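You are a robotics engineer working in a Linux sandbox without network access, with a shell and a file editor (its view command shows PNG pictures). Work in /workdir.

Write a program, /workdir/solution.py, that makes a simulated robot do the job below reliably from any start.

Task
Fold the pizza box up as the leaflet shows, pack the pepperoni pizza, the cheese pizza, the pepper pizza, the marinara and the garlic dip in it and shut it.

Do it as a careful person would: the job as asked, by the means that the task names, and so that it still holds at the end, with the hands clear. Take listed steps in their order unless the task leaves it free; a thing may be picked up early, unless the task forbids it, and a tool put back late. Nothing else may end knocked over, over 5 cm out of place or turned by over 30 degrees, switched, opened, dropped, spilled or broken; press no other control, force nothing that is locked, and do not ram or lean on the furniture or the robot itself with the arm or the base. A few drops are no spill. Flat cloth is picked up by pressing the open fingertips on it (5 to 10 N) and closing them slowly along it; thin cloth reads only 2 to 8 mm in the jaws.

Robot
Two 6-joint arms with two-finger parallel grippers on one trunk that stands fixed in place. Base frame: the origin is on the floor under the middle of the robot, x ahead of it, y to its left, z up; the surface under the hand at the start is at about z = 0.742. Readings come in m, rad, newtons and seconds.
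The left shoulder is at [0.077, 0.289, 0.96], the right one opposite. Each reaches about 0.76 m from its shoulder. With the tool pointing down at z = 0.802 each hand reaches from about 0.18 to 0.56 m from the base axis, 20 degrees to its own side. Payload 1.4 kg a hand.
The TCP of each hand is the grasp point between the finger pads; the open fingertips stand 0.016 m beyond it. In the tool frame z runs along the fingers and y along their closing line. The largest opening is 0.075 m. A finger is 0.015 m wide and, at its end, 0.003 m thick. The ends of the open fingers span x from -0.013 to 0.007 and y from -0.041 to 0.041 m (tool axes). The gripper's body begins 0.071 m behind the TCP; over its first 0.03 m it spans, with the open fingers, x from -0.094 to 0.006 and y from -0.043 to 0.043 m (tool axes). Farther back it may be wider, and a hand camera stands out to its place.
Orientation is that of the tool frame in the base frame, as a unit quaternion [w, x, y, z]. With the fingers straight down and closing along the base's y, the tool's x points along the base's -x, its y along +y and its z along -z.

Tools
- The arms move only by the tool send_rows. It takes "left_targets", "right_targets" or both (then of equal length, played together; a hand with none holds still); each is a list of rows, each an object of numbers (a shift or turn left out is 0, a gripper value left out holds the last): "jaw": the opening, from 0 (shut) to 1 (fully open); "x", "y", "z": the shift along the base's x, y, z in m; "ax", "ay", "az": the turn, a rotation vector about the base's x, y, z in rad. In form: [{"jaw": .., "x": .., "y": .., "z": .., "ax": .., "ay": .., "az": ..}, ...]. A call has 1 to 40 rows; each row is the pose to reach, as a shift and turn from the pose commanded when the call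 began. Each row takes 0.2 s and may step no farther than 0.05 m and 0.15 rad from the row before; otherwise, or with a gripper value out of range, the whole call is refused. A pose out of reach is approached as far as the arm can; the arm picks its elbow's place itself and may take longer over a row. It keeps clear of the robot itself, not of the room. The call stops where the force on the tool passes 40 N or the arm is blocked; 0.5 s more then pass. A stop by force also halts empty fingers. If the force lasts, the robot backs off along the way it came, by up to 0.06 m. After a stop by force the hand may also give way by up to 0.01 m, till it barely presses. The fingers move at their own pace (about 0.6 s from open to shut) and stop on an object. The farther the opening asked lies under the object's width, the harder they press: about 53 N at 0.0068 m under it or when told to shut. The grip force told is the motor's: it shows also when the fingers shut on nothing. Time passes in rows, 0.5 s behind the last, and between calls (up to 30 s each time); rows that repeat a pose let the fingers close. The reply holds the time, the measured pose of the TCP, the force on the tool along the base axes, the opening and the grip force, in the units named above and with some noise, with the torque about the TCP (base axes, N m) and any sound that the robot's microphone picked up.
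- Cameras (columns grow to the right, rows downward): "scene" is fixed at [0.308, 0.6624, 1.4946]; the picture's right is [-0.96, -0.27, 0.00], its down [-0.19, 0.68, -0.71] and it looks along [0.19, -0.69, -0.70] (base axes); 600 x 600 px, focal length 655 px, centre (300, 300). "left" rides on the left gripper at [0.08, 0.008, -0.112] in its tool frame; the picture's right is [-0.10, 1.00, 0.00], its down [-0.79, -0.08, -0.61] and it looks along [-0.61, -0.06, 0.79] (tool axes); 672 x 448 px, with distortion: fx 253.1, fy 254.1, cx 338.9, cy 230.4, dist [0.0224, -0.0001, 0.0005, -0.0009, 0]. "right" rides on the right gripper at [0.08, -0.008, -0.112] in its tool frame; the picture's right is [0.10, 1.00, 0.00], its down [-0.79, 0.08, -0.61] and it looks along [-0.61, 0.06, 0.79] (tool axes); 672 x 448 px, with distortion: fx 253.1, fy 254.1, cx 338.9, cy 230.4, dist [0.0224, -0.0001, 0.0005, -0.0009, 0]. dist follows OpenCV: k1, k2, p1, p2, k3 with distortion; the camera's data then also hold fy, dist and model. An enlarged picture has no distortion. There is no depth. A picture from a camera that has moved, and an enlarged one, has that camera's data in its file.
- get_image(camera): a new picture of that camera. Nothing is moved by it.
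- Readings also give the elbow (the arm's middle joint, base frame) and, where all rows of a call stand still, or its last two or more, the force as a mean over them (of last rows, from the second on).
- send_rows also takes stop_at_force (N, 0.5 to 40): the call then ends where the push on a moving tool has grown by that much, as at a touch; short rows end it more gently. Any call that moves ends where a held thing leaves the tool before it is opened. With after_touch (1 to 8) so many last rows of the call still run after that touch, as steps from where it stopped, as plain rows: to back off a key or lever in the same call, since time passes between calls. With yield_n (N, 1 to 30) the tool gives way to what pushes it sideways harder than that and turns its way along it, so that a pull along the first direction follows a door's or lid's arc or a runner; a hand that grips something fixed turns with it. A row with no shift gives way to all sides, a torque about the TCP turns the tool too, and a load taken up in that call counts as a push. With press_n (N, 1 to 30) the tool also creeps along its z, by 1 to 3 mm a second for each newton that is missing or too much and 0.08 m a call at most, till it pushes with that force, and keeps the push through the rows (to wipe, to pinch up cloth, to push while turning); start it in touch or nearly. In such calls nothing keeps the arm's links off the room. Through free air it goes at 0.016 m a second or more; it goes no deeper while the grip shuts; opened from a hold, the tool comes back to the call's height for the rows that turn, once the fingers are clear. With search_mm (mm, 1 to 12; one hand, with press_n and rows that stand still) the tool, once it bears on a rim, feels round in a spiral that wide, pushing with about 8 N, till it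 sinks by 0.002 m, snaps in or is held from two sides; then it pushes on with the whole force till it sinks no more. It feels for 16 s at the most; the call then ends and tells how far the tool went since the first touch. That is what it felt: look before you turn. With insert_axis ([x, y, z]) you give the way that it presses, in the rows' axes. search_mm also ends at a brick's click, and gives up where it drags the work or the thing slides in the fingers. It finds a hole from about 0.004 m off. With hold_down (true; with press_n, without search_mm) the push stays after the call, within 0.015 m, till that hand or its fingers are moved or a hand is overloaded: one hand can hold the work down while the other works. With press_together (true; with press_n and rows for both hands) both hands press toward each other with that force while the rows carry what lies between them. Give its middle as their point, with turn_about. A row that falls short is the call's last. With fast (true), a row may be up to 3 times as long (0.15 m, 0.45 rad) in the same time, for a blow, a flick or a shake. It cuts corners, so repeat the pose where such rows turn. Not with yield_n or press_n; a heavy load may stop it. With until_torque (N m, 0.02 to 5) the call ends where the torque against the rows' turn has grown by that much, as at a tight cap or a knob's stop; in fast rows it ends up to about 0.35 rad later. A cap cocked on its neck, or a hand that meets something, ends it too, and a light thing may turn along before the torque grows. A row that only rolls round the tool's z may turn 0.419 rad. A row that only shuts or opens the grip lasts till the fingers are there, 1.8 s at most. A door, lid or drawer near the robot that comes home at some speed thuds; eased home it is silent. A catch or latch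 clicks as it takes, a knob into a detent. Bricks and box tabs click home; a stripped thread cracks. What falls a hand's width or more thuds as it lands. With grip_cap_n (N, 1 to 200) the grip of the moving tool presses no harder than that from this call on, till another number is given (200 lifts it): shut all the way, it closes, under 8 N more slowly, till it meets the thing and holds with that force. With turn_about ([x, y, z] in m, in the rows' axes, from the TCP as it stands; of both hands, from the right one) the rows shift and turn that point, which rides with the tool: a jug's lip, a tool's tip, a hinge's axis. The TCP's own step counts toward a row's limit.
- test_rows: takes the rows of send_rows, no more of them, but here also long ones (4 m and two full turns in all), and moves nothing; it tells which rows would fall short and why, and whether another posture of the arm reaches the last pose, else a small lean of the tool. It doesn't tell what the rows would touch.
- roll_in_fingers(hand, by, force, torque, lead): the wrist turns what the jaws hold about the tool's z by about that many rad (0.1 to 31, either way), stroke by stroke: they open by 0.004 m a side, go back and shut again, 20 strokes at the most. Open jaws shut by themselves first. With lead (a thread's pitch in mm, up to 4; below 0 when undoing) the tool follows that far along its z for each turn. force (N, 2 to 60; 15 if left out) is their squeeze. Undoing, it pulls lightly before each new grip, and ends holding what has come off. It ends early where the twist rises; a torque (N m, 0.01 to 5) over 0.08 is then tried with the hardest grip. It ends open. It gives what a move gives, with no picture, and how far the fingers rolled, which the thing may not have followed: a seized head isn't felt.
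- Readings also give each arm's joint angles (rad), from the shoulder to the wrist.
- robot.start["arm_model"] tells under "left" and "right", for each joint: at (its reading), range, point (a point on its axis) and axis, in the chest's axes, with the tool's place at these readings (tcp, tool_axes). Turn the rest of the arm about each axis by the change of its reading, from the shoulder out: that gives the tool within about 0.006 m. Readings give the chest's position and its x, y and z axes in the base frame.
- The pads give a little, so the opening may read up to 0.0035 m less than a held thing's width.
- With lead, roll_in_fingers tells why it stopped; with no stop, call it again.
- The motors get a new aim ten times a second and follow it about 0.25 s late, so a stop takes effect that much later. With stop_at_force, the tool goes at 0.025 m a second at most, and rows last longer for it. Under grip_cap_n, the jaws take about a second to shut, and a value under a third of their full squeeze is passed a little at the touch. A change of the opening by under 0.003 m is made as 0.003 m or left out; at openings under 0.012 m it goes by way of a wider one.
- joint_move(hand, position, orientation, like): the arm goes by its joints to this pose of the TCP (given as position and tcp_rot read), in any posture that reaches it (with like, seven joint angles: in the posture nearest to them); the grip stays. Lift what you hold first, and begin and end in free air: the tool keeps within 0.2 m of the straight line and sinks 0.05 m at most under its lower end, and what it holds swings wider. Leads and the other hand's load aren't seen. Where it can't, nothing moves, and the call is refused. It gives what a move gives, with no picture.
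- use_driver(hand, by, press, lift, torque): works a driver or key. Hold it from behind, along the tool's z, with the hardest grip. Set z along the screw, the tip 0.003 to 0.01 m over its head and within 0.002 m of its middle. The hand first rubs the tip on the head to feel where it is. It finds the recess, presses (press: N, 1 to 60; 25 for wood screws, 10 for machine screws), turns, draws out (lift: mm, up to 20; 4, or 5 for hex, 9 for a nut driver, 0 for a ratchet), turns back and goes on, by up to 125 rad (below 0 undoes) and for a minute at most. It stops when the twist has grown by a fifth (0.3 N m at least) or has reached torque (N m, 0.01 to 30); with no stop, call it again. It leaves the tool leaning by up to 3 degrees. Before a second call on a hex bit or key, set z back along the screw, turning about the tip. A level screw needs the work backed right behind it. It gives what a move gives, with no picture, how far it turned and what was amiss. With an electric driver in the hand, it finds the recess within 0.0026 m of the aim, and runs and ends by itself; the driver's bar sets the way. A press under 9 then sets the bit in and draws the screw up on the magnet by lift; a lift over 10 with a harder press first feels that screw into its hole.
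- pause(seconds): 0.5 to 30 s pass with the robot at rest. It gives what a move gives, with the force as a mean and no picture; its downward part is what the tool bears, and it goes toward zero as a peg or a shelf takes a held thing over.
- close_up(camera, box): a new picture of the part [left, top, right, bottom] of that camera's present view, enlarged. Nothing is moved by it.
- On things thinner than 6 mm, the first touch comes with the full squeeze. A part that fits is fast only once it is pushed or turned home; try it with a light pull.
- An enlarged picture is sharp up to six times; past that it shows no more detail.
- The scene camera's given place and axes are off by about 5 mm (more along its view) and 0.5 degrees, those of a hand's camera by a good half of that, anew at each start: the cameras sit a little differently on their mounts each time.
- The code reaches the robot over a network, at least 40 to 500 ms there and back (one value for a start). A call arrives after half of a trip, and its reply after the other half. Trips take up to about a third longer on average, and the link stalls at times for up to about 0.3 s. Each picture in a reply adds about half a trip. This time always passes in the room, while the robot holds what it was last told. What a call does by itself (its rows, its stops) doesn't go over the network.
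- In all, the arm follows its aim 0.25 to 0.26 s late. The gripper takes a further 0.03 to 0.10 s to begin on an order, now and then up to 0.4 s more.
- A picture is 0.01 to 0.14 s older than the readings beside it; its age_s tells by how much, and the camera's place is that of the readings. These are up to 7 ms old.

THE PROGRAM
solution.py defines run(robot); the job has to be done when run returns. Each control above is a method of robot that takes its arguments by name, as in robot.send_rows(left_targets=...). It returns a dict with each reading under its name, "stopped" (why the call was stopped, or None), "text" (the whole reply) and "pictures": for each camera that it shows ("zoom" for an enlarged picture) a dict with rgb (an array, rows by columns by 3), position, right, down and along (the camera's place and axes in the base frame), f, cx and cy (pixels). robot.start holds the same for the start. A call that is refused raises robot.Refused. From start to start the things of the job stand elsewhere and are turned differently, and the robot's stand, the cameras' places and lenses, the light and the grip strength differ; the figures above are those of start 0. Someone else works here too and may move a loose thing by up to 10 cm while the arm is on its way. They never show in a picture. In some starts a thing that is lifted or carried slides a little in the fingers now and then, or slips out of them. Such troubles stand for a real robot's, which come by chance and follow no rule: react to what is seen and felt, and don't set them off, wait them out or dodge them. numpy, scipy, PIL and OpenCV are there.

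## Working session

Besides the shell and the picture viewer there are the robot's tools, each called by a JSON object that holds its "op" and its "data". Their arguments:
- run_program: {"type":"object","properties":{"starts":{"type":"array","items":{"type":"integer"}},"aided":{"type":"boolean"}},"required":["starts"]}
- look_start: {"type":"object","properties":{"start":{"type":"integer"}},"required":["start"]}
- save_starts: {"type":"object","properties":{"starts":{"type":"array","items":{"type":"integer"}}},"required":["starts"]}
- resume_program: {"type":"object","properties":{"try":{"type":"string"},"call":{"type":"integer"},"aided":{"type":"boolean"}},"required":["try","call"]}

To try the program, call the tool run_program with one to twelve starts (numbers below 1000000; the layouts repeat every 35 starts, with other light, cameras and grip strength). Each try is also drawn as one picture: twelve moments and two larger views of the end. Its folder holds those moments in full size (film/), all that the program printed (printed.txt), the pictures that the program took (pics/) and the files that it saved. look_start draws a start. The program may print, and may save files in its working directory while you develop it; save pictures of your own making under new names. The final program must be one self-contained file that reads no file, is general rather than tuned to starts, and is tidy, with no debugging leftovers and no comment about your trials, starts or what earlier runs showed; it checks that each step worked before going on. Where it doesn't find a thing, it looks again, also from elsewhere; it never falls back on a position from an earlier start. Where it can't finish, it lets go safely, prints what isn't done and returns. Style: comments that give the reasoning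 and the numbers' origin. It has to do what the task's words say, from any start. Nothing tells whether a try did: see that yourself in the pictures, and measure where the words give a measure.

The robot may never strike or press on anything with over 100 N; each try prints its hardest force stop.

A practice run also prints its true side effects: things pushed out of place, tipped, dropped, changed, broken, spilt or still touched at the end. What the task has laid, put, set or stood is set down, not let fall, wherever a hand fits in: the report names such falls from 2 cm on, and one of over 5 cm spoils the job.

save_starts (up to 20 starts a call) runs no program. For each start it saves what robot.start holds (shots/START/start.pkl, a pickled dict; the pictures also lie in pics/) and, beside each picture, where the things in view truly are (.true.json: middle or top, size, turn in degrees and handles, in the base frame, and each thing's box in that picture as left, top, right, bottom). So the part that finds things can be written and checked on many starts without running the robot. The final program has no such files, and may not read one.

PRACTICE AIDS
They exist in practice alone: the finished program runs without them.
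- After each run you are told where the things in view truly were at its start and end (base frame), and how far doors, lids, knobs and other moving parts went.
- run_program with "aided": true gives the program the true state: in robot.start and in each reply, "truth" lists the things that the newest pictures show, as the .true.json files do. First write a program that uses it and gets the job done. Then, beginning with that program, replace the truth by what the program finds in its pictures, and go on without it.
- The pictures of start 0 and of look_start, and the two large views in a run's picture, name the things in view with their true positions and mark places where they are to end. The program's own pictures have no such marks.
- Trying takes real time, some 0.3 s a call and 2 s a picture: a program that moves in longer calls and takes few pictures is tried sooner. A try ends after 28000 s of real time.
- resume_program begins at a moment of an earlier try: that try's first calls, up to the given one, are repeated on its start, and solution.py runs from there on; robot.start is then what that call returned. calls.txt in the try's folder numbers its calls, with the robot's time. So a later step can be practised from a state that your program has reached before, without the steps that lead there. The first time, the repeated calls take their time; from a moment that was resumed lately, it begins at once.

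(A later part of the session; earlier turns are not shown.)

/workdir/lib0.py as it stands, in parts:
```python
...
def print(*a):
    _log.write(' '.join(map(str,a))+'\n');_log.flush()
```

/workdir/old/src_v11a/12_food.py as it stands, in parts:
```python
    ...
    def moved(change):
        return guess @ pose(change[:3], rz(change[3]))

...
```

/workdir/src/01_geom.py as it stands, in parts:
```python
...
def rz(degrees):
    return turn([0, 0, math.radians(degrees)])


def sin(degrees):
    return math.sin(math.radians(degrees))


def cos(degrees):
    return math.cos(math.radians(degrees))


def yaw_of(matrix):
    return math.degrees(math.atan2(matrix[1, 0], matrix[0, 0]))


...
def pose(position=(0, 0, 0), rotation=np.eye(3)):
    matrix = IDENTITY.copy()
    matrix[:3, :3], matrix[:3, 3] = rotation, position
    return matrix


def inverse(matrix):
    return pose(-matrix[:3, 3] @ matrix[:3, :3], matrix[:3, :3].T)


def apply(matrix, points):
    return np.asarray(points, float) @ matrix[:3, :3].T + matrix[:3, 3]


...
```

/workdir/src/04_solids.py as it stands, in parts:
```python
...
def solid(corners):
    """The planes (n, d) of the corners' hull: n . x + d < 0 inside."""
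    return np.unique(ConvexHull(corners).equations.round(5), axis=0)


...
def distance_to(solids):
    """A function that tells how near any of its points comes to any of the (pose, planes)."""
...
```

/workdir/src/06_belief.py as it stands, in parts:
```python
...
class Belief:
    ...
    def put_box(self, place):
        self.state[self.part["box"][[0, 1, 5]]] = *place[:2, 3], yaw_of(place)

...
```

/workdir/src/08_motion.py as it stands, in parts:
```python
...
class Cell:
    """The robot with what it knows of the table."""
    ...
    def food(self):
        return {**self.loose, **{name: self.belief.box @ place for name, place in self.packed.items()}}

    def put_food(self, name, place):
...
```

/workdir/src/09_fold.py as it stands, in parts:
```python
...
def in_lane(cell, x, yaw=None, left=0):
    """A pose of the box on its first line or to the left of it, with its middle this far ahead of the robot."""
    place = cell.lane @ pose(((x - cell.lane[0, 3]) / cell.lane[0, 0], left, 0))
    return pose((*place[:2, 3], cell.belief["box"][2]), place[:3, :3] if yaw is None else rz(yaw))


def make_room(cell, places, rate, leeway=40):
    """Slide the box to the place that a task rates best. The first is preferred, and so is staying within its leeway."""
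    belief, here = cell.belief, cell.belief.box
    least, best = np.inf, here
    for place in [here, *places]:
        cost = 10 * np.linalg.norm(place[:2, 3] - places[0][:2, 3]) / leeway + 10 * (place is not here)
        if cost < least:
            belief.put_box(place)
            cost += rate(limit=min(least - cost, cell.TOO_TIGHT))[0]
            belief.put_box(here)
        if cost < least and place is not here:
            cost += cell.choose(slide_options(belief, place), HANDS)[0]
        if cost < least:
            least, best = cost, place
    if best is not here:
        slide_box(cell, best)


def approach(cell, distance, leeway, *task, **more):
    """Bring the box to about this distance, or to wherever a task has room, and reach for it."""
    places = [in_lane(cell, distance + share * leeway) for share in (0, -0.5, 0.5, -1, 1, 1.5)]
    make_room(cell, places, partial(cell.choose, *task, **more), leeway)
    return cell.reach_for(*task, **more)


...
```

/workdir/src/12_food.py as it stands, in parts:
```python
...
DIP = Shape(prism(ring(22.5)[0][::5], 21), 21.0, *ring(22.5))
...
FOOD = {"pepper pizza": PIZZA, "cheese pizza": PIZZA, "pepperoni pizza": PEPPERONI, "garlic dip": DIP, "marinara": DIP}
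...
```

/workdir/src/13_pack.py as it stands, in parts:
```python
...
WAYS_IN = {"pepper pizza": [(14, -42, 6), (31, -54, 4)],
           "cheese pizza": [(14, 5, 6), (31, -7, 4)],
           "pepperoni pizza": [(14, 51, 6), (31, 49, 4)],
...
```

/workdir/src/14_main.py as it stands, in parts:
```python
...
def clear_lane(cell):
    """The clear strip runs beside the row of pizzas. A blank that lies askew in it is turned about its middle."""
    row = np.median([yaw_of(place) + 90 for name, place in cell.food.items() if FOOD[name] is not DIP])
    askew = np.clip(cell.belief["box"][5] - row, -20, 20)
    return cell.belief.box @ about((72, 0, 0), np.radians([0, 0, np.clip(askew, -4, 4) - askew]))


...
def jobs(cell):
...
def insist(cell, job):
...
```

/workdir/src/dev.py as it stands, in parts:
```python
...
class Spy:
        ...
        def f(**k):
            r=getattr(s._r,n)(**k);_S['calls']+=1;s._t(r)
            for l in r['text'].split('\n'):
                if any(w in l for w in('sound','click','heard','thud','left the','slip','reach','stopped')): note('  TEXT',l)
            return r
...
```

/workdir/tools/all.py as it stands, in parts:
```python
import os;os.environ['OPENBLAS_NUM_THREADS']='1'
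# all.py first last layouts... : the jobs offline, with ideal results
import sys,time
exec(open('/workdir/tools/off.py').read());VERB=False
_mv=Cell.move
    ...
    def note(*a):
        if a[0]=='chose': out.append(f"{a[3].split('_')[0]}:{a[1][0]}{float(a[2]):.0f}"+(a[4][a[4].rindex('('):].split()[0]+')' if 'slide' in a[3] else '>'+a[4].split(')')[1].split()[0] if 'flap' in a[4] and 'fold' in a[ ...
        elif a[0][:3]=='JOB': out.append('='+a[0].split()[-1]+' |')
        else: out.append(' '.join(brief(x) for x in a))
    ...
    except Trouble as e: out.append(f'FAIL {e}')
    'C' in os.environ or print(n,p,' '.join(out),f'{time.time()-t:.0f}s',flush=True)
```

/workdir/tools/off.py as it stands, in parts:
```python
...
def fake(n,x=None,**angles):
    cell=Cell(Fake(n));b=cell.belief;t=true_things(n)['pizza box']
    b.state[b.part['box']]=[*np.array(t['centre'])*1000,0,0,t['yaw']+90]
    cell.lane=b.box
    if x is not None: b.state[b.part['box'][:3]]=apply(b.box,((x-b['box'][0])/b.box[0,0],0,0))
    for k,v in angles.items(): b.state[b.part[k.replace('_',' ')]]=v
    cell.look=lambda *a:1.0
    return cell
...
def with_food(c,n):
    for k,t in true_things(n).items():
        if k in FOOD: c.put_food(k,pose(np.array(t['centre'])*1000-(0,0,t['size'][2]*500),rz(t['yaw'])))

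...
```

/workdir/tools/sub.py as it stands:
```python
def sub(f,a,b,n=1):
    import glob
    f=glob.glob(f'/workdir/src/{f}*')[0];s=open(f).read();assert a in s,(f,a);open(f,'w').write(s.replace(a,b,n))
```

```bash
cd /workdir && cat > /tmp/e3.py <<'E'
exec(open('/workdir/tools/sub.py').read())
sub('09','''def make_room(cell, places, rate, leeway=40):''','''def make_room(cell, places, rate, leeway=40, last_resorts=()):''')
sub('09','''    for place in [here, *places]:
        cost = 10 * np.linalg.norm(place[:2, 3] - places[0][:2, 3]) / leeway + 10 * (place is not here)
''','''    for dislike, place in [(0, here), *((10, place) for place in places), *((55, place) for place in last_resorts)]:
        cost = dislike + 10 * np.linalg.norm(place[:2, 3] - places[0][:2, 3]) / leeway
''')
sub('09','''    make_room(cell, places, partial(cell.choose, *task, **more), leeway)
''','''    # Turned across the lane, the lid may nudge the things beside it.
    turned = [place @ pose((0, 0, 0), rz(angle)) for place in places[:3] for angle in (8, -8)]
    make_room(cell, places, partial(cell.choose, *task, **more), leeway, turned)
''')
E
python3 /tmp/e3.py
cat > tools/moved.py <<'E'
import os;os.environ['OPENBLAS_NUM_THREADS']='1'
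# moved.py seed count : packing offline with one food item moved at random
import sys,time
exec(open('/workdir/tools/off.py').read());VERB=False
A=dict(left=88,right=88,left_front_ear=88,right_front_ear=88,left_back_ear=90,right_back_ear=90,front=89,top=82,inner=97,back=44,lid=2,left_flap=90,right_flap=90,lip=65)
def look_for(*a): pass
Cell.inspect=lambda *a:None
for seed in range(int(sys.argv[1]),int(sys.argv[2])):
    R=np.random.default_rng(seed);n=int(R.integers(32));out=[];t=time.time()
    def note(*a):
        if a[0]=='chose': out.append(f"{a[3].split('_')[0]}:{a[1][0]}{float(a[2]):.0f}")
        elif a[0][:3]=='JOB': out.append('|')
    c=fake(n,**A);c.belief.covariance*=.01;with_food(c,n)
    if len(c.food)<5: continue
    c.lane=clear_lane(c);c.belief.put_box(in_lane(c,320))
    W=c.food['cheese pizza']@pose((0,0,0),rz(88))@pose((-41,1,0))
    name=R.choice(list(FOOD),p=[.5,.15,.15,.1,.1])
    for _ in range(999):
        a,d=R.uniform(0,360),R.uniform(25,100);P=pose((d*cos(a),d*sin(a),0))@c.food[name]@pose((0,0,0),rz(R.uniform(-15,15)))
        q=apply(inverse(W)@P,FOOD[name].corners)
        pts=apply(P,np.c_[FOOD[name].points[:60]*(1.15,1.1) if FOOD[name] is not DIP else DIP.points,np.full(60,10)])
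        gap=distance_to([(p,solid(FOOD[o].corners)) for o,p in c.food.items() if o!=name])(pts)
        if np.all(np.abs(q[:,:2])<(160,95)) and gap>3: break
    c.put_food(name,P)
    import io
    with contextlib.redirect_stdout(io.StringIO()) as f:
        try:
            for j in list(jobs(c))[11:16]: insist(c,j)
        except Trouble as e: out.append(f'FAIL')
    print(seed,n,name[:9],apply(inverse(W),P[:3,3])[:2].round(),f'gap {gap:.0f}',' '.join(out),f.getvalue()[-45:].strip(),f'{time.time()-t:.0f}s',flush=True)
E
(timeout 170 python3 tools/moved.py 0 50 > /tmp/a1.txt 2>&1 & timeout 170 python3 tools/moved.py 50 100 > /tmp/a2.txt 2>&1; wait); cat /tmp/a1.txt /tmp/a2.txt
```

```text
0 27 pepper pi [-37. -38.] gap 24 pack:r6 | slide:l1 pack:l2 | rake:l3 pack:l1 | pack:r2 | pack:l1 |  3s
1 15 marinara [-132.   36.] gap 35 pack:r10 | slide:r1 pack:l2 | rake:l5 pack:l1 | pack:r3 | pack:r1 |  4s
2 26 pepper pi [-20. -28.] gap 20 slide:l1 pack:r1 | pack:l1 | pack:l8 | pack:l3 | pack:l1 |  3s
3 25 pepper pi [-40. -33.] gap 20 pack:r0 | pack:l2 | pack:l3 | pack:r3 | pack:l4 |  4s
4 23 cheese pi [ 47. -40.] gap 26 pack:r0 | slide:r1 pack:r1 | rake:l5 pack:r1 | pack:r1 | pack:r1 |  3s
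5 21 garlic di [-102.  -12.] gap 9 pack:r2 | pack:l0 | pack:l0 | slide:l1 pack:l1 | pack:l1 |  3s
6 14 pepper pi [-49. -30.] gap 9 pack:r14 | pack:l4 | slide:l1 pack:l2 | pack:l3 | pack:l1 |  3s
7 30 garlic di [-87. -58.] gap 11 pack:r5 | pack:l2 | pack:l7 | pack:r9 | pack:l4 |  4s
8 23 marinara [-111.   67.] gap 36 pack:r0 | slide:r1 pack:r2 | rake:l5 pack:r1 | pack:r1 | pack:r1 |  3s
9 13 pepper pi [-10.  10.] gap 4 rake:l39 pack:l4 | pack:l2 | rake:l4 pack:l0 | slide:l1 pack:l1 | pack:l1 |  3s
10 24 pepper pi [-14. -32.] gap 13 pack:l6 | pack:l0 | pack:l2 | pack:l3 | pack:l3 |  3s
11 4 pepper pi [-13.  47.] gap 11 slide:r1 pack:l10 | pack:l2 | pack:l2 | pack:r1 | pack:r1 |  5s
12 19 marinara [-137.   34.] gap 34 pack:l0 | pack:l0 | pack:l0 | pack:l4 | pack:l5 |  3s
13 28 garlic di [-91. -69.] gap 17 pack:r5 | pack:l2 | rake:l3 pack:l0 | pack:r7 | pack:l3 |  4s
14 4 pepper pi [-15.  33.] gap 8 slide:r1 pack:l9 | pack:l2 | pack:l2 | pack:r1 | pack:r1 |  5s
15 29 garlic di [-121.  -16.] gap 14 pack:r2 | slide:r1 pack:l1 | pack:l1 | pack:l3 | pack:l1 |  3s
16 17 pepper pi [-46. -35.] gap 17 pack:l1 | pack:l4 | rake:l4 pack:l0 | pack:l4 | pack:l4 |  4s
17 23 pepper pi [-35. -25.] gap 25 pack:r0 | slide:r1 pack:r2 | rake:l5 pack:r1 | pack:r1 | pack:r1 |  3s
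18 28 pepperoni [108.  28.] gap 19 pack:r5 | pack:l2 | pack:l1 | pack:r7 | pack:l3 |  4s
19 18 marinara [-109.   69.] gap 34 pack:r0 | slide:r1 pack:l2 | rake:l5 pack:l2 | pack:r3 | pack:r1 |  4s
20 28 pepper pi [-42.  46.] gap 16 pack:r9 | pack:l2 | rake:l3 pack:l0 | pack:r7 | pack:l3 |  4s
21 9 cheese pi [ 30. -31.] gap 17 pack:l14 | pack:l0 | rake:l3 pack:l0 | slide:l1 pack:l1 | pack:l1 |  3s
22 24 pepper pi [-17.  44.] gap 15 pack:l6 | pack:l0 | pack:l2 | pack:l3 | pack:l3 |  4s
23 1 cheese pi [64. 23.] gap 4 pack:r3 | rake:l38 pack:l2 | pack:l1 | slide:r1 pack:l3 | pack:l1 |  6s
24 12 pepper pi [-55.  49.] gap 4 rake:l10 pack:l0 | pack:l0 | pack:l9 | pack:l6 | pack:l6 |  4s
25 16 pepper pi [-22. -44.] gap 20 pack:l3 | pack:l0 | rake:l3 pack:l0 | slide:l1 pack:l1 | pack:l1 |  3s
26 27 pepper pi [-21.  42.] gap 18 pack:r8 | slide:l1 pack:l2 | rake:l3 pack:l1 | pack:r2 | pack:l1 |  4s
27 0 pepper pi [-25. -25.] gap 19 pack:r1 | slide:r1 pack:l2 | rake:l5 pack:r1 | pack:r1 | pack:r1 |  3s
28 21 garlic di [-105.  -65.] gap 27 pack:r2 | pack:l0 | pack:l0 | pack:r8 | pack:l6 |  5s
29 29 cheese pi [ 37. -29.] gap 26 pack:r2 | slide:r1 pack:l1 | pack:l1 | pack:l3 | pack:l1 |  3s
30 3 pepper pi [-51.  34.] gap 10 pack:l10 | pack:l0 | rake:l3 pack:l0 | slide:l1 pack:l1 | pack:l1 |  3s
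31 17 pepper pi [-41.  24.] gap 18 pack:l1 | pack:l4 | rake:l4 pack:l0 | pack:l4 | pack:l4 |  4s
32 28 cheese pi [56. 23.] gap 14 pack:r5 | pack:l8 | rake:l3 pack:l0 | pack:r7 | pack:l3 |  4s
33 28 cheese pi [50. 42.] gap 21 pack:r5 | pack:l2 | rake:l3 pack:l0 | pack:r7 | pack:l3 |  4s
34 2 garlic di [-64. -67.] gap 3 pack:r0 | slide:r1 pack:l2 | rake:l4 pack:l1 | pack:r1 | pack:r1 |  3s
35 3 pepper pi [-47. -34.] gap 15 pack:l9 | pack:l0 | rake:l3 pack:l0 | slide:l1 pack:l1 | pack:l1 |  3s
36 12 pepper pi [-29.  35.] gap 23 pack:l0 | pack:l0 | pack:l9 | pack:l6 | pack:l6 |  4s
37 5 pepperoni [130.  28.] gap 44 pack:l6 | pack:l9 | rake:l6 pack:l0 | slide:l1 pack:l1 | pack:l1 |  3s
38 7 pepper pi [-23.  34.] gap 21 slide:l1 pack:l1 | rake:l3 pack:l1 | rake:l5 pack:l0 | slide:r0 pack:l3 | pack:l1 |  5s
39 31 cheese pi [ 47. -37.] gap 22 pack:l2 | pack:l5 | rake:l3 pack:l0 | slide:l1 pack:l1 | pack:l1 |  3s
40 17 pepperoni [86. 34.] gap 4 pack:l1 | rake:l14 pack:l11 | rake:l3 pack:l0 | pack:l4 | pack:l4 |  4s
41 21 pepperoni [104. -38.] gap 16 pack:r2 | pack:l6 | pack:l0 | pack:r8 | pack:l6 |  5s
42 2 pepper pi [-53.  48.] gap 8 rake:l10 slide:r1 pack:r2 | pack:l2 | rake:l4 pack:l1 | pack:r1 | pack:r1 |  3s
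43 16 pepper pi [-55.  13.] gap 6 pack:l12 | pack:l0 | rake:l3 pack:l0 | slide:l1 pack:l1 | pack:l1 |  3s
44 21 pepper pi [-12. -30.] gap 8 pack:r15 | pack:l0 | pack:l0 | pack:r8 | pack:l6 |  5s
45 29 cheese pi [48. 24.] gap 14 pack:r2 | slide:r1 pack:l1 | pack:l1 | pack:l3 | pack:l1 |  3s
50 25 garlic di [-125.  -62.] gap 47 pack:r6 | pack:l2 | pack:l3 | pack:r3 | pack:l4 |  4s
51 12 pepper pi [-30.  41.] gap 24 pack:l0 | pack:l0 | pack:l9 | pack:l6 | pack:l6 |  4s
52 30 cheese pi [16. -5.] gap 5 rake:l34 pack:r0 | pack:l2 | pack:l7 | pack:r9 | pack:l4 |  5s
53 24 pepperoni [108. -32.] gap 20 pack:l0 | pack:l0 | pack:l0 | pack:l3 | pack:l3 |  3s
54 9 cheese pi [ 29. -35.] gap 17 pack:l8 | pack:l0 | rake:l3 pack:l0 | slide:l1 pack:l1 | pack:l1 |  3s
55 30 garlic di [-128.  -58.] gap 50 pack:r5 | pack:l2 | pack:l7 | pack:r9 | pack:l4 |  4s
56 11 pepper pi [-19.  44.] gap 14 pack:l8 | pack:l0 | pack:l7 | pack:l4 | pack:l3 |  4s
57 2 pepper pi [-10. -45.] gap 7 slide:r1 pack:r12 | pack:l2 | rake:l4 pack:l1 | pack:r1 | pack:r1 |  4s
58 16 garlic di [-131.  -43.] gap 43 pack:l3 | pack:l0 | rake:l3 pack:l0 | slide:l1 pack:l1 | pack:l1 |  3s
59 25 garlic di [-89. -20.] gap 12 pack:r15 | pack:l2 | pack:l3 | pack:r3 | pack:l4 |  5s
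60 5 pepper pi [-17.  38.] gap 12 pack:l12 | pack:l9 | rake:l4 pack:l0 | slide:l1 pack:l1 | pack:l1 |  3s
61 13 pepperoni [102. -36.] gap 13 pack:l4 | pack:l8 | rake:l5 pack:l0 | slide:l1 pack:l1 | pack:l1 |  3s
62 14 pepperoni [122. -47.] gap 34 pack:r5 | pack:l4 | rake:r9 pack:l0 | slide:l1 pack:l1 | pack:l1 |  4s
63 14 marinara [-100.   10.] gap 6 pack:r5 | pack:l4 | slide:l1 pack:l2 | pack:l3 | pack:l1 |  3s
64 16 cheese pi [57. 21.] gap 15 pack:l3 | pack:l8 | rake:l3 pack:l0 | slide:l1 pack:l1 | pack:l1 |  3s
65 5 cheese pi [58. 18.] gap 13 pack:l6 | rake:l62 pack:l0 | rake:l4 pack:l0 | slide:l1 pack:l1 | pack:l1 |  3s
66 30 pepperoni [135. -28.] gap 48 pack:r5 | pack:l2 | rake:l3 pack:l0 | pack:r9 | pack:l4 |  4s
67 25 pepper pi [-50. -44.] gap 12 pack:r7 | pack:l2 | pack:l3 | pack:r3 | pack:l4 |  4s
68 15 garlic di [-122.  -70.] gap 44 pack:r10 | slide:r1 pack:l2 | rake:l5 pack:l1 | pack:r6 | pack:r1 |  4s
69 1 cheese pi [ 67. -40.] gap 4 pack:r3 | rake:l14 pack:l2 | pack:l1 | slide:r1 pack:l3 | pack:l1 |  6s
70 20 pepperoni [127. -44.] gap 33 pack:r0 | pack:r2 | rake:l4 pack:r1 | pack:r6 | pack:r3 |  4s
71 30 cheese pi [ 18. -17.] gap 3 rake:l21 pack:r0 | pack:l2 | pack:l7 | pack:r9 | pack:l4 |  5s
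72 30 pepper pi [-30.  33.] gap 26 slide:l1 pack:r2 | pack:l2 | pack:l2 | pack:r6 | pack:l1 |  3s
73 26 pepper pi [-18.  28.] gap 9 slide:l1 pack:l6 | pack:l1 | pack:l8 | pack:l3 | pack:l1 |  3s
74 6 cheese pi [ 45. -27.] gap 24 pack:r2 | pack:l0 | pack:l0 | slide:l1 pack:l1 | pack:l1 |  3s
75 21 pepper pi [-17. -20.] gap 14 pack:r14 | pack:l0 | pack:l0 | pack:r8 | pack:l6 |  6s
76 18 marinara [-115.   63.] gap 39 pack:r0 | slide:r1 pack:l2 | rake:l5 pack:l2 | pack:r2 | pack:r1 |  4s
77 1 cheese pi [43. 49.] gap 29 pack:r3 | pack:l2 | pack:l1 | slide:r1 pack:l3 | pack:l1 |  6s
78 23 marinara [-83.   4.] gap 4 rake:l13 pack:r6 | slide:r1 pack:r2 | rake:l5 pack:r1 | pack:r1 | pack:r1 |  3s
79 3 pepper pi [ -7. -37.] gap 5 rake:l13 pack:l3 | pack:l0 | rake:l3 pack:l0 | slide:l1 pack:l1 | pack:l1 |  3s
80 29 pepper pi [-35. -36.] gap 27 pack:r0 | slide:r1 pack:l1 | pack:l1 | pack:l3 | pack:l1 |  3s
81 1 pepper pi [-38.  28.] gap 19 pack:r10 | pack:l2 | pack:l1 | slide:r1 pack:l3 | pack:l1 |  6s
82 22 garlic di [-134.  -60.] gap 56 pack:r0 | pack:l2 | pack:l0 | pack:r5 | pack:l5 |  4s
83 23 pepper pi [-26. -35.] gap 24 pack:r6 | slide:r1 pack:r2 | rake:l5 pack:r1 | pack:r1 | pack:r1 |  3s
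84 20 marinara [-136.   29.] gap 29 pack:r0 | pack:r2 | rake:l5 pack:r1 | pack:r6 | pack:r3 |  4s
85 22 pepper pi [-25. -41.] gap 24 pack:r0 | pack:l2 | pack:l0 | pack:r5 | pack:l5 |  4s
86 30 pepper pi [-43.  49.] gap 18 slide:l1 pack:l1 | pack:l1 | pack:l2 | pack:r9 | pack:l1 |  4s
87 19 pepperoni [116.  26.] gap 31 pack:l0 | pack:l0 | pack:l0 | pack:l4 | pack:l5 |  4s
88 16 pepperoni [124.  26.] gap 37 pack:l3 | pack:l0 | rake:l4 pack:l0 | slide:l1 pack:l1 | pack:l1 |  3s
89 27 pepperoni [112. -28.] gap 28 pack:r0 | slide:l1 pack:l2 | rake:l4 pack:l1 | pack:r2 | pack:l1 |  3s
90 20 pepperoni [101. -46.] gap 12 pack:r0 | pack:r14 | rake:r3 pack:l7 | pack:r6 | pack:r3 |  5s
91 23 marinara [-132.   58.] gap 55 pack:r0 | slide:r1 pack:r2 | rake:l5 pack:r1 | pack:r1 | pack:r1 |  3s
92 14 pepper pi [-17. -23.] gap 8 pack:r13 | pack:l4 | slide:l1 pack:l2 | pack:l3 | pack:l1 |  3s
93 30 cheese pi [ 44. -28.] gap 18 pack:r5 | pack:l2 | pack:l7 | pack:r9 | pack:l4 |  4s
```

```bash
cd /workdir && python3 - <<'E'
exec(open('/workdir/tools/off.py').read())
for n in range(32):
    c=fake(n);with_food(c,n);print(n,round(yaw_of(clear_lane(c))-c.belief['box'][5]),end='; ')
E
```

```text
0 0; 1 0; 2 0; 3 0; 4 0; 5 -6; 6 9; 7 8; 8 5; 9 9; 10 0; 11 1; 12 9; 13 5; 14 -6; 15 0; 16 0; 17 0; 18 0; 19 0; 20 13; 21 2; 22 9; 23 -3; 24 0; 25 0; 26 -5; 27 0; 28 3; 29 0; 30 4; 31 1; 
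```

```bash
cd /workdir && (python3 tools/all.py 20 9 14 5 13 > /tmp/a1.txt 2>&1 & python3 tools/all.py 6 12 22 7 26 > /tmp/a2.txt 2>&1; wait); cat /tmp/a1.txt /tmp/a2.txt | sed 's/prise:[a-z0-9]* //g; s/ridge[^=]*//; s/((.*))//; s/fold://g; s/slide:/s/g; s/pack://g'
```

```text
20 [ 262. -199.  -21.] r8 =93 | sr0(400) r12 =93 | l35 =30 | sr0(370) l3 =85 | sr0(430) r20 =56 | r7 =85 | r15 =76 | r11 =93 | r34 =55 | r12 =88 | tip:r5 sr0(400) l20 double:l5 roll:l7 =1 | sr0(252) r14>155 =93 | r14>155 =93 | r1 =67 | sr0(340) tip:r4 sr0(320) raise:l12 =48 | r0 =4 | r2 =4 | rake:l5 r1 =4 | r6 =7 | r3 =7 | sr1(350) shut 11 left  =179 | 69s
9 [425. -95.  -7.] r1 =93 | r17 =89 | sr0(400) r10 =83 | r18 =56 | r2 =85 | r9 =76 | r14 =93 | sr0(370) l3 =91 | sr0(400) tip:l3 r5 roll:l2 =1 | sr0(252) r16>155 =93 | r18>155 =93 | r3 =67 | sl0(370) tip:r4 sl0(320) raise:l2 =48 | l8 =4 | l0 =4 | rake:l3 l0 =4 | sl1(369) l1 =7 | l1 =6 | sl1(350) shut 8 left  =179 | 47s
14 [ 374. -145.   14.] r0 =93 | r12 =91 | r4 =83 | r11 =68 | r1 =85 | r16 =64 | r10 =88 | l3 =91 | sr0(430) tip:l2 r11 double:r2 roll:l6 =1 | sr0(252) r14>155 =93 | r18>155 =93 | r3 =67 | sl0(340) tip:r13 raise:l3 =48 | r5 =5 | l3 =4 | l3 =4 | sl1(367) l1 =6 | l1 =7 | sl1(350) shut 10 left  =179 | 46s
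5 [ 381. -106.   13.] r0 =93 | r12 =93 | r4 =83 | r18 =56 | r1 =85 | r14 =76 | r13 =93 | l3 =91 | sl0(400) tip:l9 r3 roll:l3 =1 | sr0(252) r16>155 =93 | r18>155 =93 | r4 =67 | sr0(340) tip:r8 raise:l2 =48 | l5 =4 | l7 =4 | rake:l4 l0 =4 | l6 =7 | l3 =6 | shut 8 left  =179 | 38s
13 [ 344. -100.  -10.] r0 =93 | l18 =93 | sr0(340) r8 =83 | sr0(400) r24 =47 | r2 =85 | r9 =76 | r16 =93 | sr0(340) l4 =91 | sr0(400) tip:l2 r7 roll:l2 =1 | sr0(252) r18>155 =93 | r19>155 =93 | r3 =67 | sr0(370) tip:r4 sr0(320) raise:l3 =48 | l4 =4 | l2 =4 | rake:l4 l0 =5 | sl1(371) l1 =6 | l1 =6 | sl1(350) shut 8 left  =179 | 63s
6 [ 375. -102.   -7.] r0 =93 | l17 =93 | sr0(370) r8 =83 | r18 =56 | r2 =85 | r10 =76 | r15 =93 | l3 =91 | sr0(400) tip:l3 l6 roll:l7 =1 | sr0(252) r15>155 =93 | r18>155 =93 | r3 =67 | sl0(370) tip:r4 sl0(295) raise:l2 =48 | sl1(369) r1 =4 | l1 =4 | l0 =4 | l1 =6 | l1 =6 | sl1(350) shut 8 left  =179 | 50s
12 [350. -38.  -7.] r0 =93 | l5 =93 | sl0(340) r4 =83 | sl0(400) r23 =47 | r1 =85 | r11 =76 | r16 =93 | l6 =86 | tip:r3 r3 roll:l6 =1 | sl0(252) r18>155 =93 | r20>155 =93 | sl0(242) r5 =67 | sl0(340) tip:r8 raise:l2 =48 | l0 =4 | l0 =4 | l4 =4 | l3 =6 | l3 =6 | shut 12 left  =179 | 48s
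22 [ 296. -128.   -9.] r0 =93 | sr0(400) r12 =93 | sr0(340) r4 =83 | sr0(400) r18 =56 | r2 =85 | r9 =76 | r14 =93 | sr0(340) l3 =91 | sr0(400) tip:l2 l8 double:r2 roll:l2 =1 | sr0(252) r14>155 =93 | r18>155 =93 | r3 =67 | sr0(370) tip:r4 sr0(295) raise:l5 =48 | r3 =4 | l3 =4 | l3 =4 | r7 =7 | l7 =6 | shut 8 left  =179 | 56s
7 [ 356. -136.  -15.] r0 =93 | sr0(400) r13 =93 | sr0(370) r10 =83 | r28 =56 | r2 =85 | r10 =86 | sr0(400) r28 =46 | r8 =88 | tip:l2 l10 double:r2 roll:l2 =1 | sr0(252) r14>155 =93 | r18>155 =93 | r2 =67 | sr0(340) tip:r13 raise:l11 =48 | sl1(372) l2 =4 | rake:l3 l1 =4 | rake:l5 l1 =4 | l8 =6 | l1 =6 | sl1(350) shut 10 left  =179 | 60s
26 [ 369. -137.    8.] r0 =93 | r12 =93 | r4 =83 | r18 =56 | r1 =85 | r13 =76 | r14 =93 | l3 =91 | sr0(400) tip:l4 r4 roll:l1 =1 | sr0(252) r15>155 =93 | r18>155 =93 | r3 =67 | sl0(370) tip:r4 sl0(320) raise:l2 =48 | r3 =4 | l2 =4 | sl1(369) l8 =4 | l5 =7 | l1 =6 | sl1(350) shut 10 left  =179 | 50s
```

```bash
cd /workdir && cat src/11_lid.py
```

```text
# ---------------------------------------------------------------------------------------------
# The lid. It takes about 1 N, and so does sliding the box, so the other hand always holds against.
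# ---------------------------------------------------------------------------------------------

def lid_step(belief, side, rotation, radius, back, lid, force=0.0, spare=0.0):
    """Shut fingers that reach in from one side and touch the lid's outer face, so far from its crease."""
    folds = {"back": back, "lid": lid}
    panel = belief.panel("lid", folds)
    frame = pose(apply(panel, (HALF_X + WALL + radius, side * 60, 0)), belief.box[:3, :3])
    step = fingers_at(frame, (0, 0, 0), rotation, folds=folds)
    points = apply(inverse(panel) @ step.tool, hand_points(0))
    depth = points[side * points[:, 1] < HALF_Y, 2].max() + CARD / 2 + spare
    return step._replace(tool=pose(-depth * panel[:3, 2]) @ step.tool, push=np.r_[force * panel[:3, 2], 0, 0, 0])


def raise_path(belief, side, rotation):
    """The finger comes down to the lid's crease as soon as there is room, so that the back wall's crease takes the bend."""
    def step(back, **more):
        return lid_step(belief, side, rotation, np.clip(62 / sin(max(back, 5)) - WALL, 0, 125), back, belief["lid"], **more)

    under, free = step(belief["back"], spare=12), step(50, spare=12)
    up = [step(back, force=2) for back in spaced(belief["back"], 90)]
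    return [drawn_back(under, 55), under], up, [step(75), step(60), free, drawn_back(free, 55)]


def raise_lid(cell):
    belief = cell.belief
    # On the right, the hand's camera would hang low among other things.
    options = {hand: [(abs(lean - 55) / 5 + abs(ahead) / 10 + 50 * (side < 0), partial(raise_path, belief, side, leaning(side * (ahead - 90), lean)))
                      for lean, ahead in itertools.product((45, 55, 62), (0, 15, 28, -20))]
               for hand, side in zip(HANDS, (1, -1))}
    hand, make = approach(cell, 320, 50, options, ("back", "lid", "left flap", "right flap"), held=ON_BASE)
    near, up, leave = make()
    cell.move(hand, near, speed=60)
    cell.work(hand, up, stride=12, most=8)
    cell.wait(SETTING)
    snap(cell,r=250)    # DEV
    cell.move(hand, leave, speed=70)
    belief.box_may_slide(4)
    belief.assume("back", 48, 10)
    belief.loosen("lid", 3)
    cell.inspect(hand)


def side_hold_path(belief, side, ahead, lean):
    """The slanted edges of the shut fingers lie across the top of a side wall, and draw it outward to let the lid's flap in."""
    point = apply(belief.box, (-51, side * HALF_Y, WALL))
    rotation = belief.box[:3, :3] @ rz(side * (ahead - 90)) @ ry(-lean) @ rz(180) @ DOWN
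    step = Step(pose(point, rotation) @ pose((16, 0, -4)), 0)
    return [raised(step, 50), raised(step, 5)], [bearing_on(step, point, belief.box[:3, :3] @ (0, 1.2 * side, -15))]


def backstop_path(belief, side, lean, heading, aside):
    """Shut fingers stand on the table and back the lid's crease, about in line with the finger that tucks the lip in."""
    rotation = rx(side * lean) @ rz(side * heading)
    points = (SHUT_FINGERS - TIP) @ (rotation @ DOWN).T
    lowest = points[:, 2].min()
    x, y, _ = min(points[points[:, 2] < lowest + WALL + CARD], key=lambda point: point[0] - point[2] / 20)
    step = fingers_at(belief.box, (HALF_X + 5 - x, side * (58 - aside) - y, -CARD / 2 - lowest), rotation, folds={"back": 93, "lid": 52})
    away = step._replace(tool=pose(12 * belief.box[:3, 0]) @ step.tool)
    return [raised(away, 75), raised(away, 10), raised(step, 5)], [bearing_on(step, apply(step.tool, TIP), (0, 0, -20))]


def astride_step(belief, side, lean, back, lid, radius, gap=OPEN - 1, roll=0.0, spare=0.0, force=0.0, tuck=0.0):
    """Open jaws that reach in from one side, with the rear finger on the lid's outer face so far from its crease.

    While the lid leans back, the hand is twisted along with it. A roll lowers the front finger.
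    """
    folds = {"back": back, "lid": lid}
    panel, twist = belief.panel("lid", folds), max(90 - back - lid, 0)
    rotation = belief.box[:3, :3] @ ry(-roll) @ rz(-side * 90) @ ry(-lean - (53 - lean) * twist / 50) @ rz(side * twist) @ DOWN
    tool = pose(apply(panel, (HALF_X + WALL + radius, side * 58, 0)), rotation) @ pose(-TIP - (0, side * gap / 2, 0))
    x, y, z = apply(inverse(panel) @ tool, (FINGER_POINTS + (0, gap / 2, 0)) * (1, side, 1)).T
    depth = z[(side * y < HALF_Y) & (x < HALF_X + WALL + LID + 2)].max() + CARD / 2 + spare
    depth += twist / 8    # the corner of a leaning lid meets the pad first
    return Step(pose(-depth * panel[:3, 2]) @ tool, gap, np.r_[force * panel[:3, 2] + tuck * belief.box[:3, 0], 0, 0, 0], folds=folds)


# The box and the back wall give way, so the lip ends about 10 degrees short of the aim. It passes
# the inner wall from 93 degrees on; where it has come down on the wall, it is bent farther.
TUCKS = (117, 126, 135)


def shut_path(belief, side, lean, back, lid, lip, tucked=TUCKS[0]):
    """The rear fingertip swings the lid over. The front one passes round the lip's edge, and then tucks the lip in."""
    step = partial(astride_step, belief, side, lean)

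    def on_lip(lid, lip, slack=0.0, **more):
        """The fingertips, 60 mm apart, close a triangle with the lid and 22 mm of the lip."""
        drop = math.degrees(math.asin(22 * sin(lip) / 60))
        return step(87, lid, LID + 22 * cos(lip) - 60 * cos(drop), 60 + slack, lid - 93 + drop, **more)

    behind, at_rest = step(back, lid, 100, spare=10), step(max(back, 47), max(lid, 20), 105, spare=12)
    swing = [step(*angles, radius, force=1) for *angles, radius in ((back, lid, 100), (70, lid + 5, 112), (88, 25, 118), (88, 50, 118))
             if sum(angles) >= back + lid]
    # The lip has to pass the inner wall while the lid is still 20 degrees open. It is let go
    # before the hand rolls back, or it would cling to the pad and lift the lid again.
    tuck = [on_lip(66, lip, force=1), on_lip(68, tucked, spare=2, force=1, tuck=3.3), on_lip(81, tucked, spare=2, force=1, tuck=3.3)]
    press = [on_lip(81, TUCKS[0], 13, force=1.5), step(87, 84, 82, roll=-2, force=2), step(87, 95, 90, roll=-9, force=2.5)]
    # A lid that sticks is let back to where it rests. Drawn off any sooner, the jaws would drag the box along.
    retreat = [step(88, 38, 118), step(70, max(lid, 28), 112), at_rest, drawn_back(at_rest, 65)]
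    return [drawn_back(behind, 65), behind], swing, [step(87, 66, 118, roll=-5, force=1)], tuck, press, retreat


def plan_shutting(cell, limit=Cell.TOO_TIGHT):
    """The cost, the hand that pushes, and what makes its path and the other hand's two."""
    belief, plans = cell.belief, [(np.inf, None, None, None, None)]
    angles = belief["back"], belief["lid"], np.clip(belief["lip"], 50, 67)
    for hand, side in zip(HANDS, (1, -1)):
        def beside(steps, touching, options):
            planner = Planner(cell, OTHER[hand], touching, [belief.joints_for(hand, step.tool) for step in steps])
            return planner.best(options, limit=limit)

        options = [(abs(lean - 49) / 5, partial(shut_path, belief, side, lean, *angles)) for lean in (39, 44, 49)]
        cost, _, push, _ = cell.choose(options, ("lid", "lip", hand + " flap"), [hand], limit=limit)
        if push:
            _, swing, lower, tuck, press, _ = push()
            more, hold = beside(swing, [OTHER[hand]], [(ahead / 15 + (40 - lean) / 4, partial(side_hold_path, belief, -side, ahead, lean))
                                                       for ahead, lean in itertools.product((0, 15, 30), (33, 40))])
            most, stop = beside(lower + tuck + press, (),
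                                [(lean / 15 + (aside / 12) ** 2, partial(backstop_path, belief, side, lean, heading, aside))
                                 for lean, heading, aside in itertools.product((5, 12, 20, 30), range(-90, 91, 15), (22, 33, 44))])
            plans.append((cost + more + most, hand, push, hold, stop))
    return min(plans, key=lambda plan: plan[0])


def push_lid(cell, hand, steps, stride, most=3.0):
    """Too gently to dent food that a flap might come down on. Card that rubs on card is given time."""
    cell.work(hand, steps, stride, most, grip_cap_n=20)
    for _ in range(3):
        snap(cell,cam=hand)    # DEV
        if cell.arms[hand].lag() @ unit(steps[-1].push[:3]) < 12:
            return
        cell.wait(SETTING)
        show(cell,hand,'waited')    # DEV
    raise Trouble("the lid is stuck")


def swing_over(cell, hand, push, hold, stop):
    """Swing the lid till its side flaps are in, and bring the holding hand round behind the box."""
    belief, other, place = cell.belief, OTHER[hand], cell.belief["box"][:2]
    (over, on), (near, swing, lower, _, _, retreat) = hold(), push()
    cell.move(other, over + on, speed=50, rest=2)
    cell.go(hand, near[0])
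    cell.settle(hand, near[:1])
    cell.move(hand, near, speed=60, rest=1)
    cell.arms[hand].amend(0.7)
    try:
        push_lid(cell, hand, swing, 30)
        cell.move(other, [over[1], drawn_back(over[1], 80)], speed=50)
        push_lid(cell, hand, lower, 15)
        for name, angle in lower[-1].folds.items():
            belief.assume(name, angle, 2)
        belief.box_may_slide(4)
        belief.see_box(cell.picture(hand), 0.6)
        cell.arrive(other, stop()[0][0], place, True)
        if np.linalg.norm(belief["box"][:2] - place) > 18:
            cell.park(other)
            raise Trouble("the box has slid away")
    except Trouble:
        cell.move(hand, retreat, speed=40)
        raise


def comes_down(cell, hand, steps, most):
    """Whether the lid follows these steps within two minutes; its flaps slide slowly."""
    push_lid(cell, hand, steps, 10, most)
    for _ in range(5):
        if cell.arms[hand].lag()[2] > -3.2:
            return True
        cell.wait(SETTING)
        show(cell,hand,'pressed')    # DEV
    return False


def tuck_in(cell, hand, push, stop):
    mark(cell,'swung')    # DEV
    other = OTHER[hand]
    (behind, down), (_, _, lower, _, press, _) = stop(), push()
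    cell.settle(other, behind[:1])
    cell.move(other, behind + down, speed=50, rest=2)
    show(cell,other,'stop')    # DEV
    try:
        for tucked in TUCKS:
            if tucked > TUCKS[0]:
                cell.move(hand, [raised(press[1], 4), raised(lower[0], 0)], speed=30)
                show(cell,hand,'eased')    # DEV
            inside = comes_down(cell, hand, push(tucked)[3], 4.5) or tucked == TUCKS[-1]
            if inside and comes_down(cell, hand, press, 3):
                break
        cell.wait(2 * SETTING)
        show(cell,hand,'pressed')    # DEV
    finally:
        cell.move(other, behind[::-1], speed=50)
        above = raised(press[-1]._replace(tool=cell.belief.tool(hand)), 12)
        cell.move(hand, [above], speed=10)
        snap(cell,cam=hand)    # DEV
        cell.move(hand, [drawn_back(above, 90)], speed=60)


def press_path(belief, rotation):
    step = fingers_at(belief.box, (-40, 0, WALL), rotation, push=(0, 0, -4))
    return [raised(step, 110), raised(step, 55)], [raised(step, 0), step]


def press_lid(cell):
    """For a lid that has its flaps in but stands ajar."""
    options = [(abs(lean) / 10, partial(press_path, cell.belief, ry(-lean))) for lean in (0, -10, 15, 30)]
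    hand, make = cell.reach_for(options, ("lid", "lip"))
    near, down = make()
    cell.move(hand, near + down, speed=30)
    cell.wait(2 * SETTING)
    cell.move(hand, (near + down)[::-1], speed=15)
    return hand


def see_lid(cell, hand):
    """From above, the open tray has the outline of a shut box. It is told by the food that shows."""
    belief = cell.belief

    def assume(angles, spread):
        for name, angle in zip(("back", "lid", "lip"), angles):
            belief.assume(name, angle, spread)

    sprung_open, shut = (52, 38, 62), (87, 92, 86)
    assume(sprung_open, 15)
    belief.box_may_slide(6)
    cell.lost = True
    cell.park(OTHER[hand])
    view = cell.view_of(hand, apply(belief.box, (-30, 0, WALL)), 290, 0)
    keep(cell,view)    # DEV
    if len(find_food(belief, view, cell.food, belief["box"], 130)) < 2:    # one might be the print on the lid
        assume(shut, 3)
        if belief.see_box(view, 0.6) or find_box(belief, view):
            cell.lost = False
            return
        assume(sprung_open, 15)
    cell.inspect(hand)


def shut_lid(cell, attempt):
    belief = cell.belief
    if belief["back"] + belief["lid"] > 163 and belief["lip"] > 78:
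        see_lid(cell, press_lid(cell))
        return
    places = [in_lane(cell, x, yaw) for x in (350, 325, 375) for yaw in (20, 10, 0, 30, -20)]
    make_room(cell, places, partial(plan_shutting, cell), 60)
    if attempt == 0 and repack_dips(cell):
        make_room(cell, places, partial(plan_shutting, cell), 60)
    cost, hand, push, hold, stop = plan_shutting(cell)
    note('shut',cost,hand,[brief(m.args[1:]) for m in (push,hold,stop) if m])    # DEV
    if cost > cell.TOO_TIGHT:
        raise Trouble("the arms have no room to shut the lid")
    cell.park(hand)
    if not cell.arrive(OTHER[hand], hold()[0][0], belief["box"][:2], True):
        raise Trouble("the box has moved")
    try:
        swing_over(cell, hand, push, hold, stop)
        tuck_in(cell, hand, push, stop)
    except Trouble:
        cell.let_go()
        raise
    finally:
        see_lid(cell, hand)
```

```bash
cd /workdir && ./fin && cp -r src old/src_v21 && cp solution.py old/final_v21.py && python3 -m pyflakes solution.py 2>/dev/null | head; grep -n "DEV\|show(\|snap(\|note(\|mark(" solution.py | head
```

```text
  2538  16675 132715 solution.py
```

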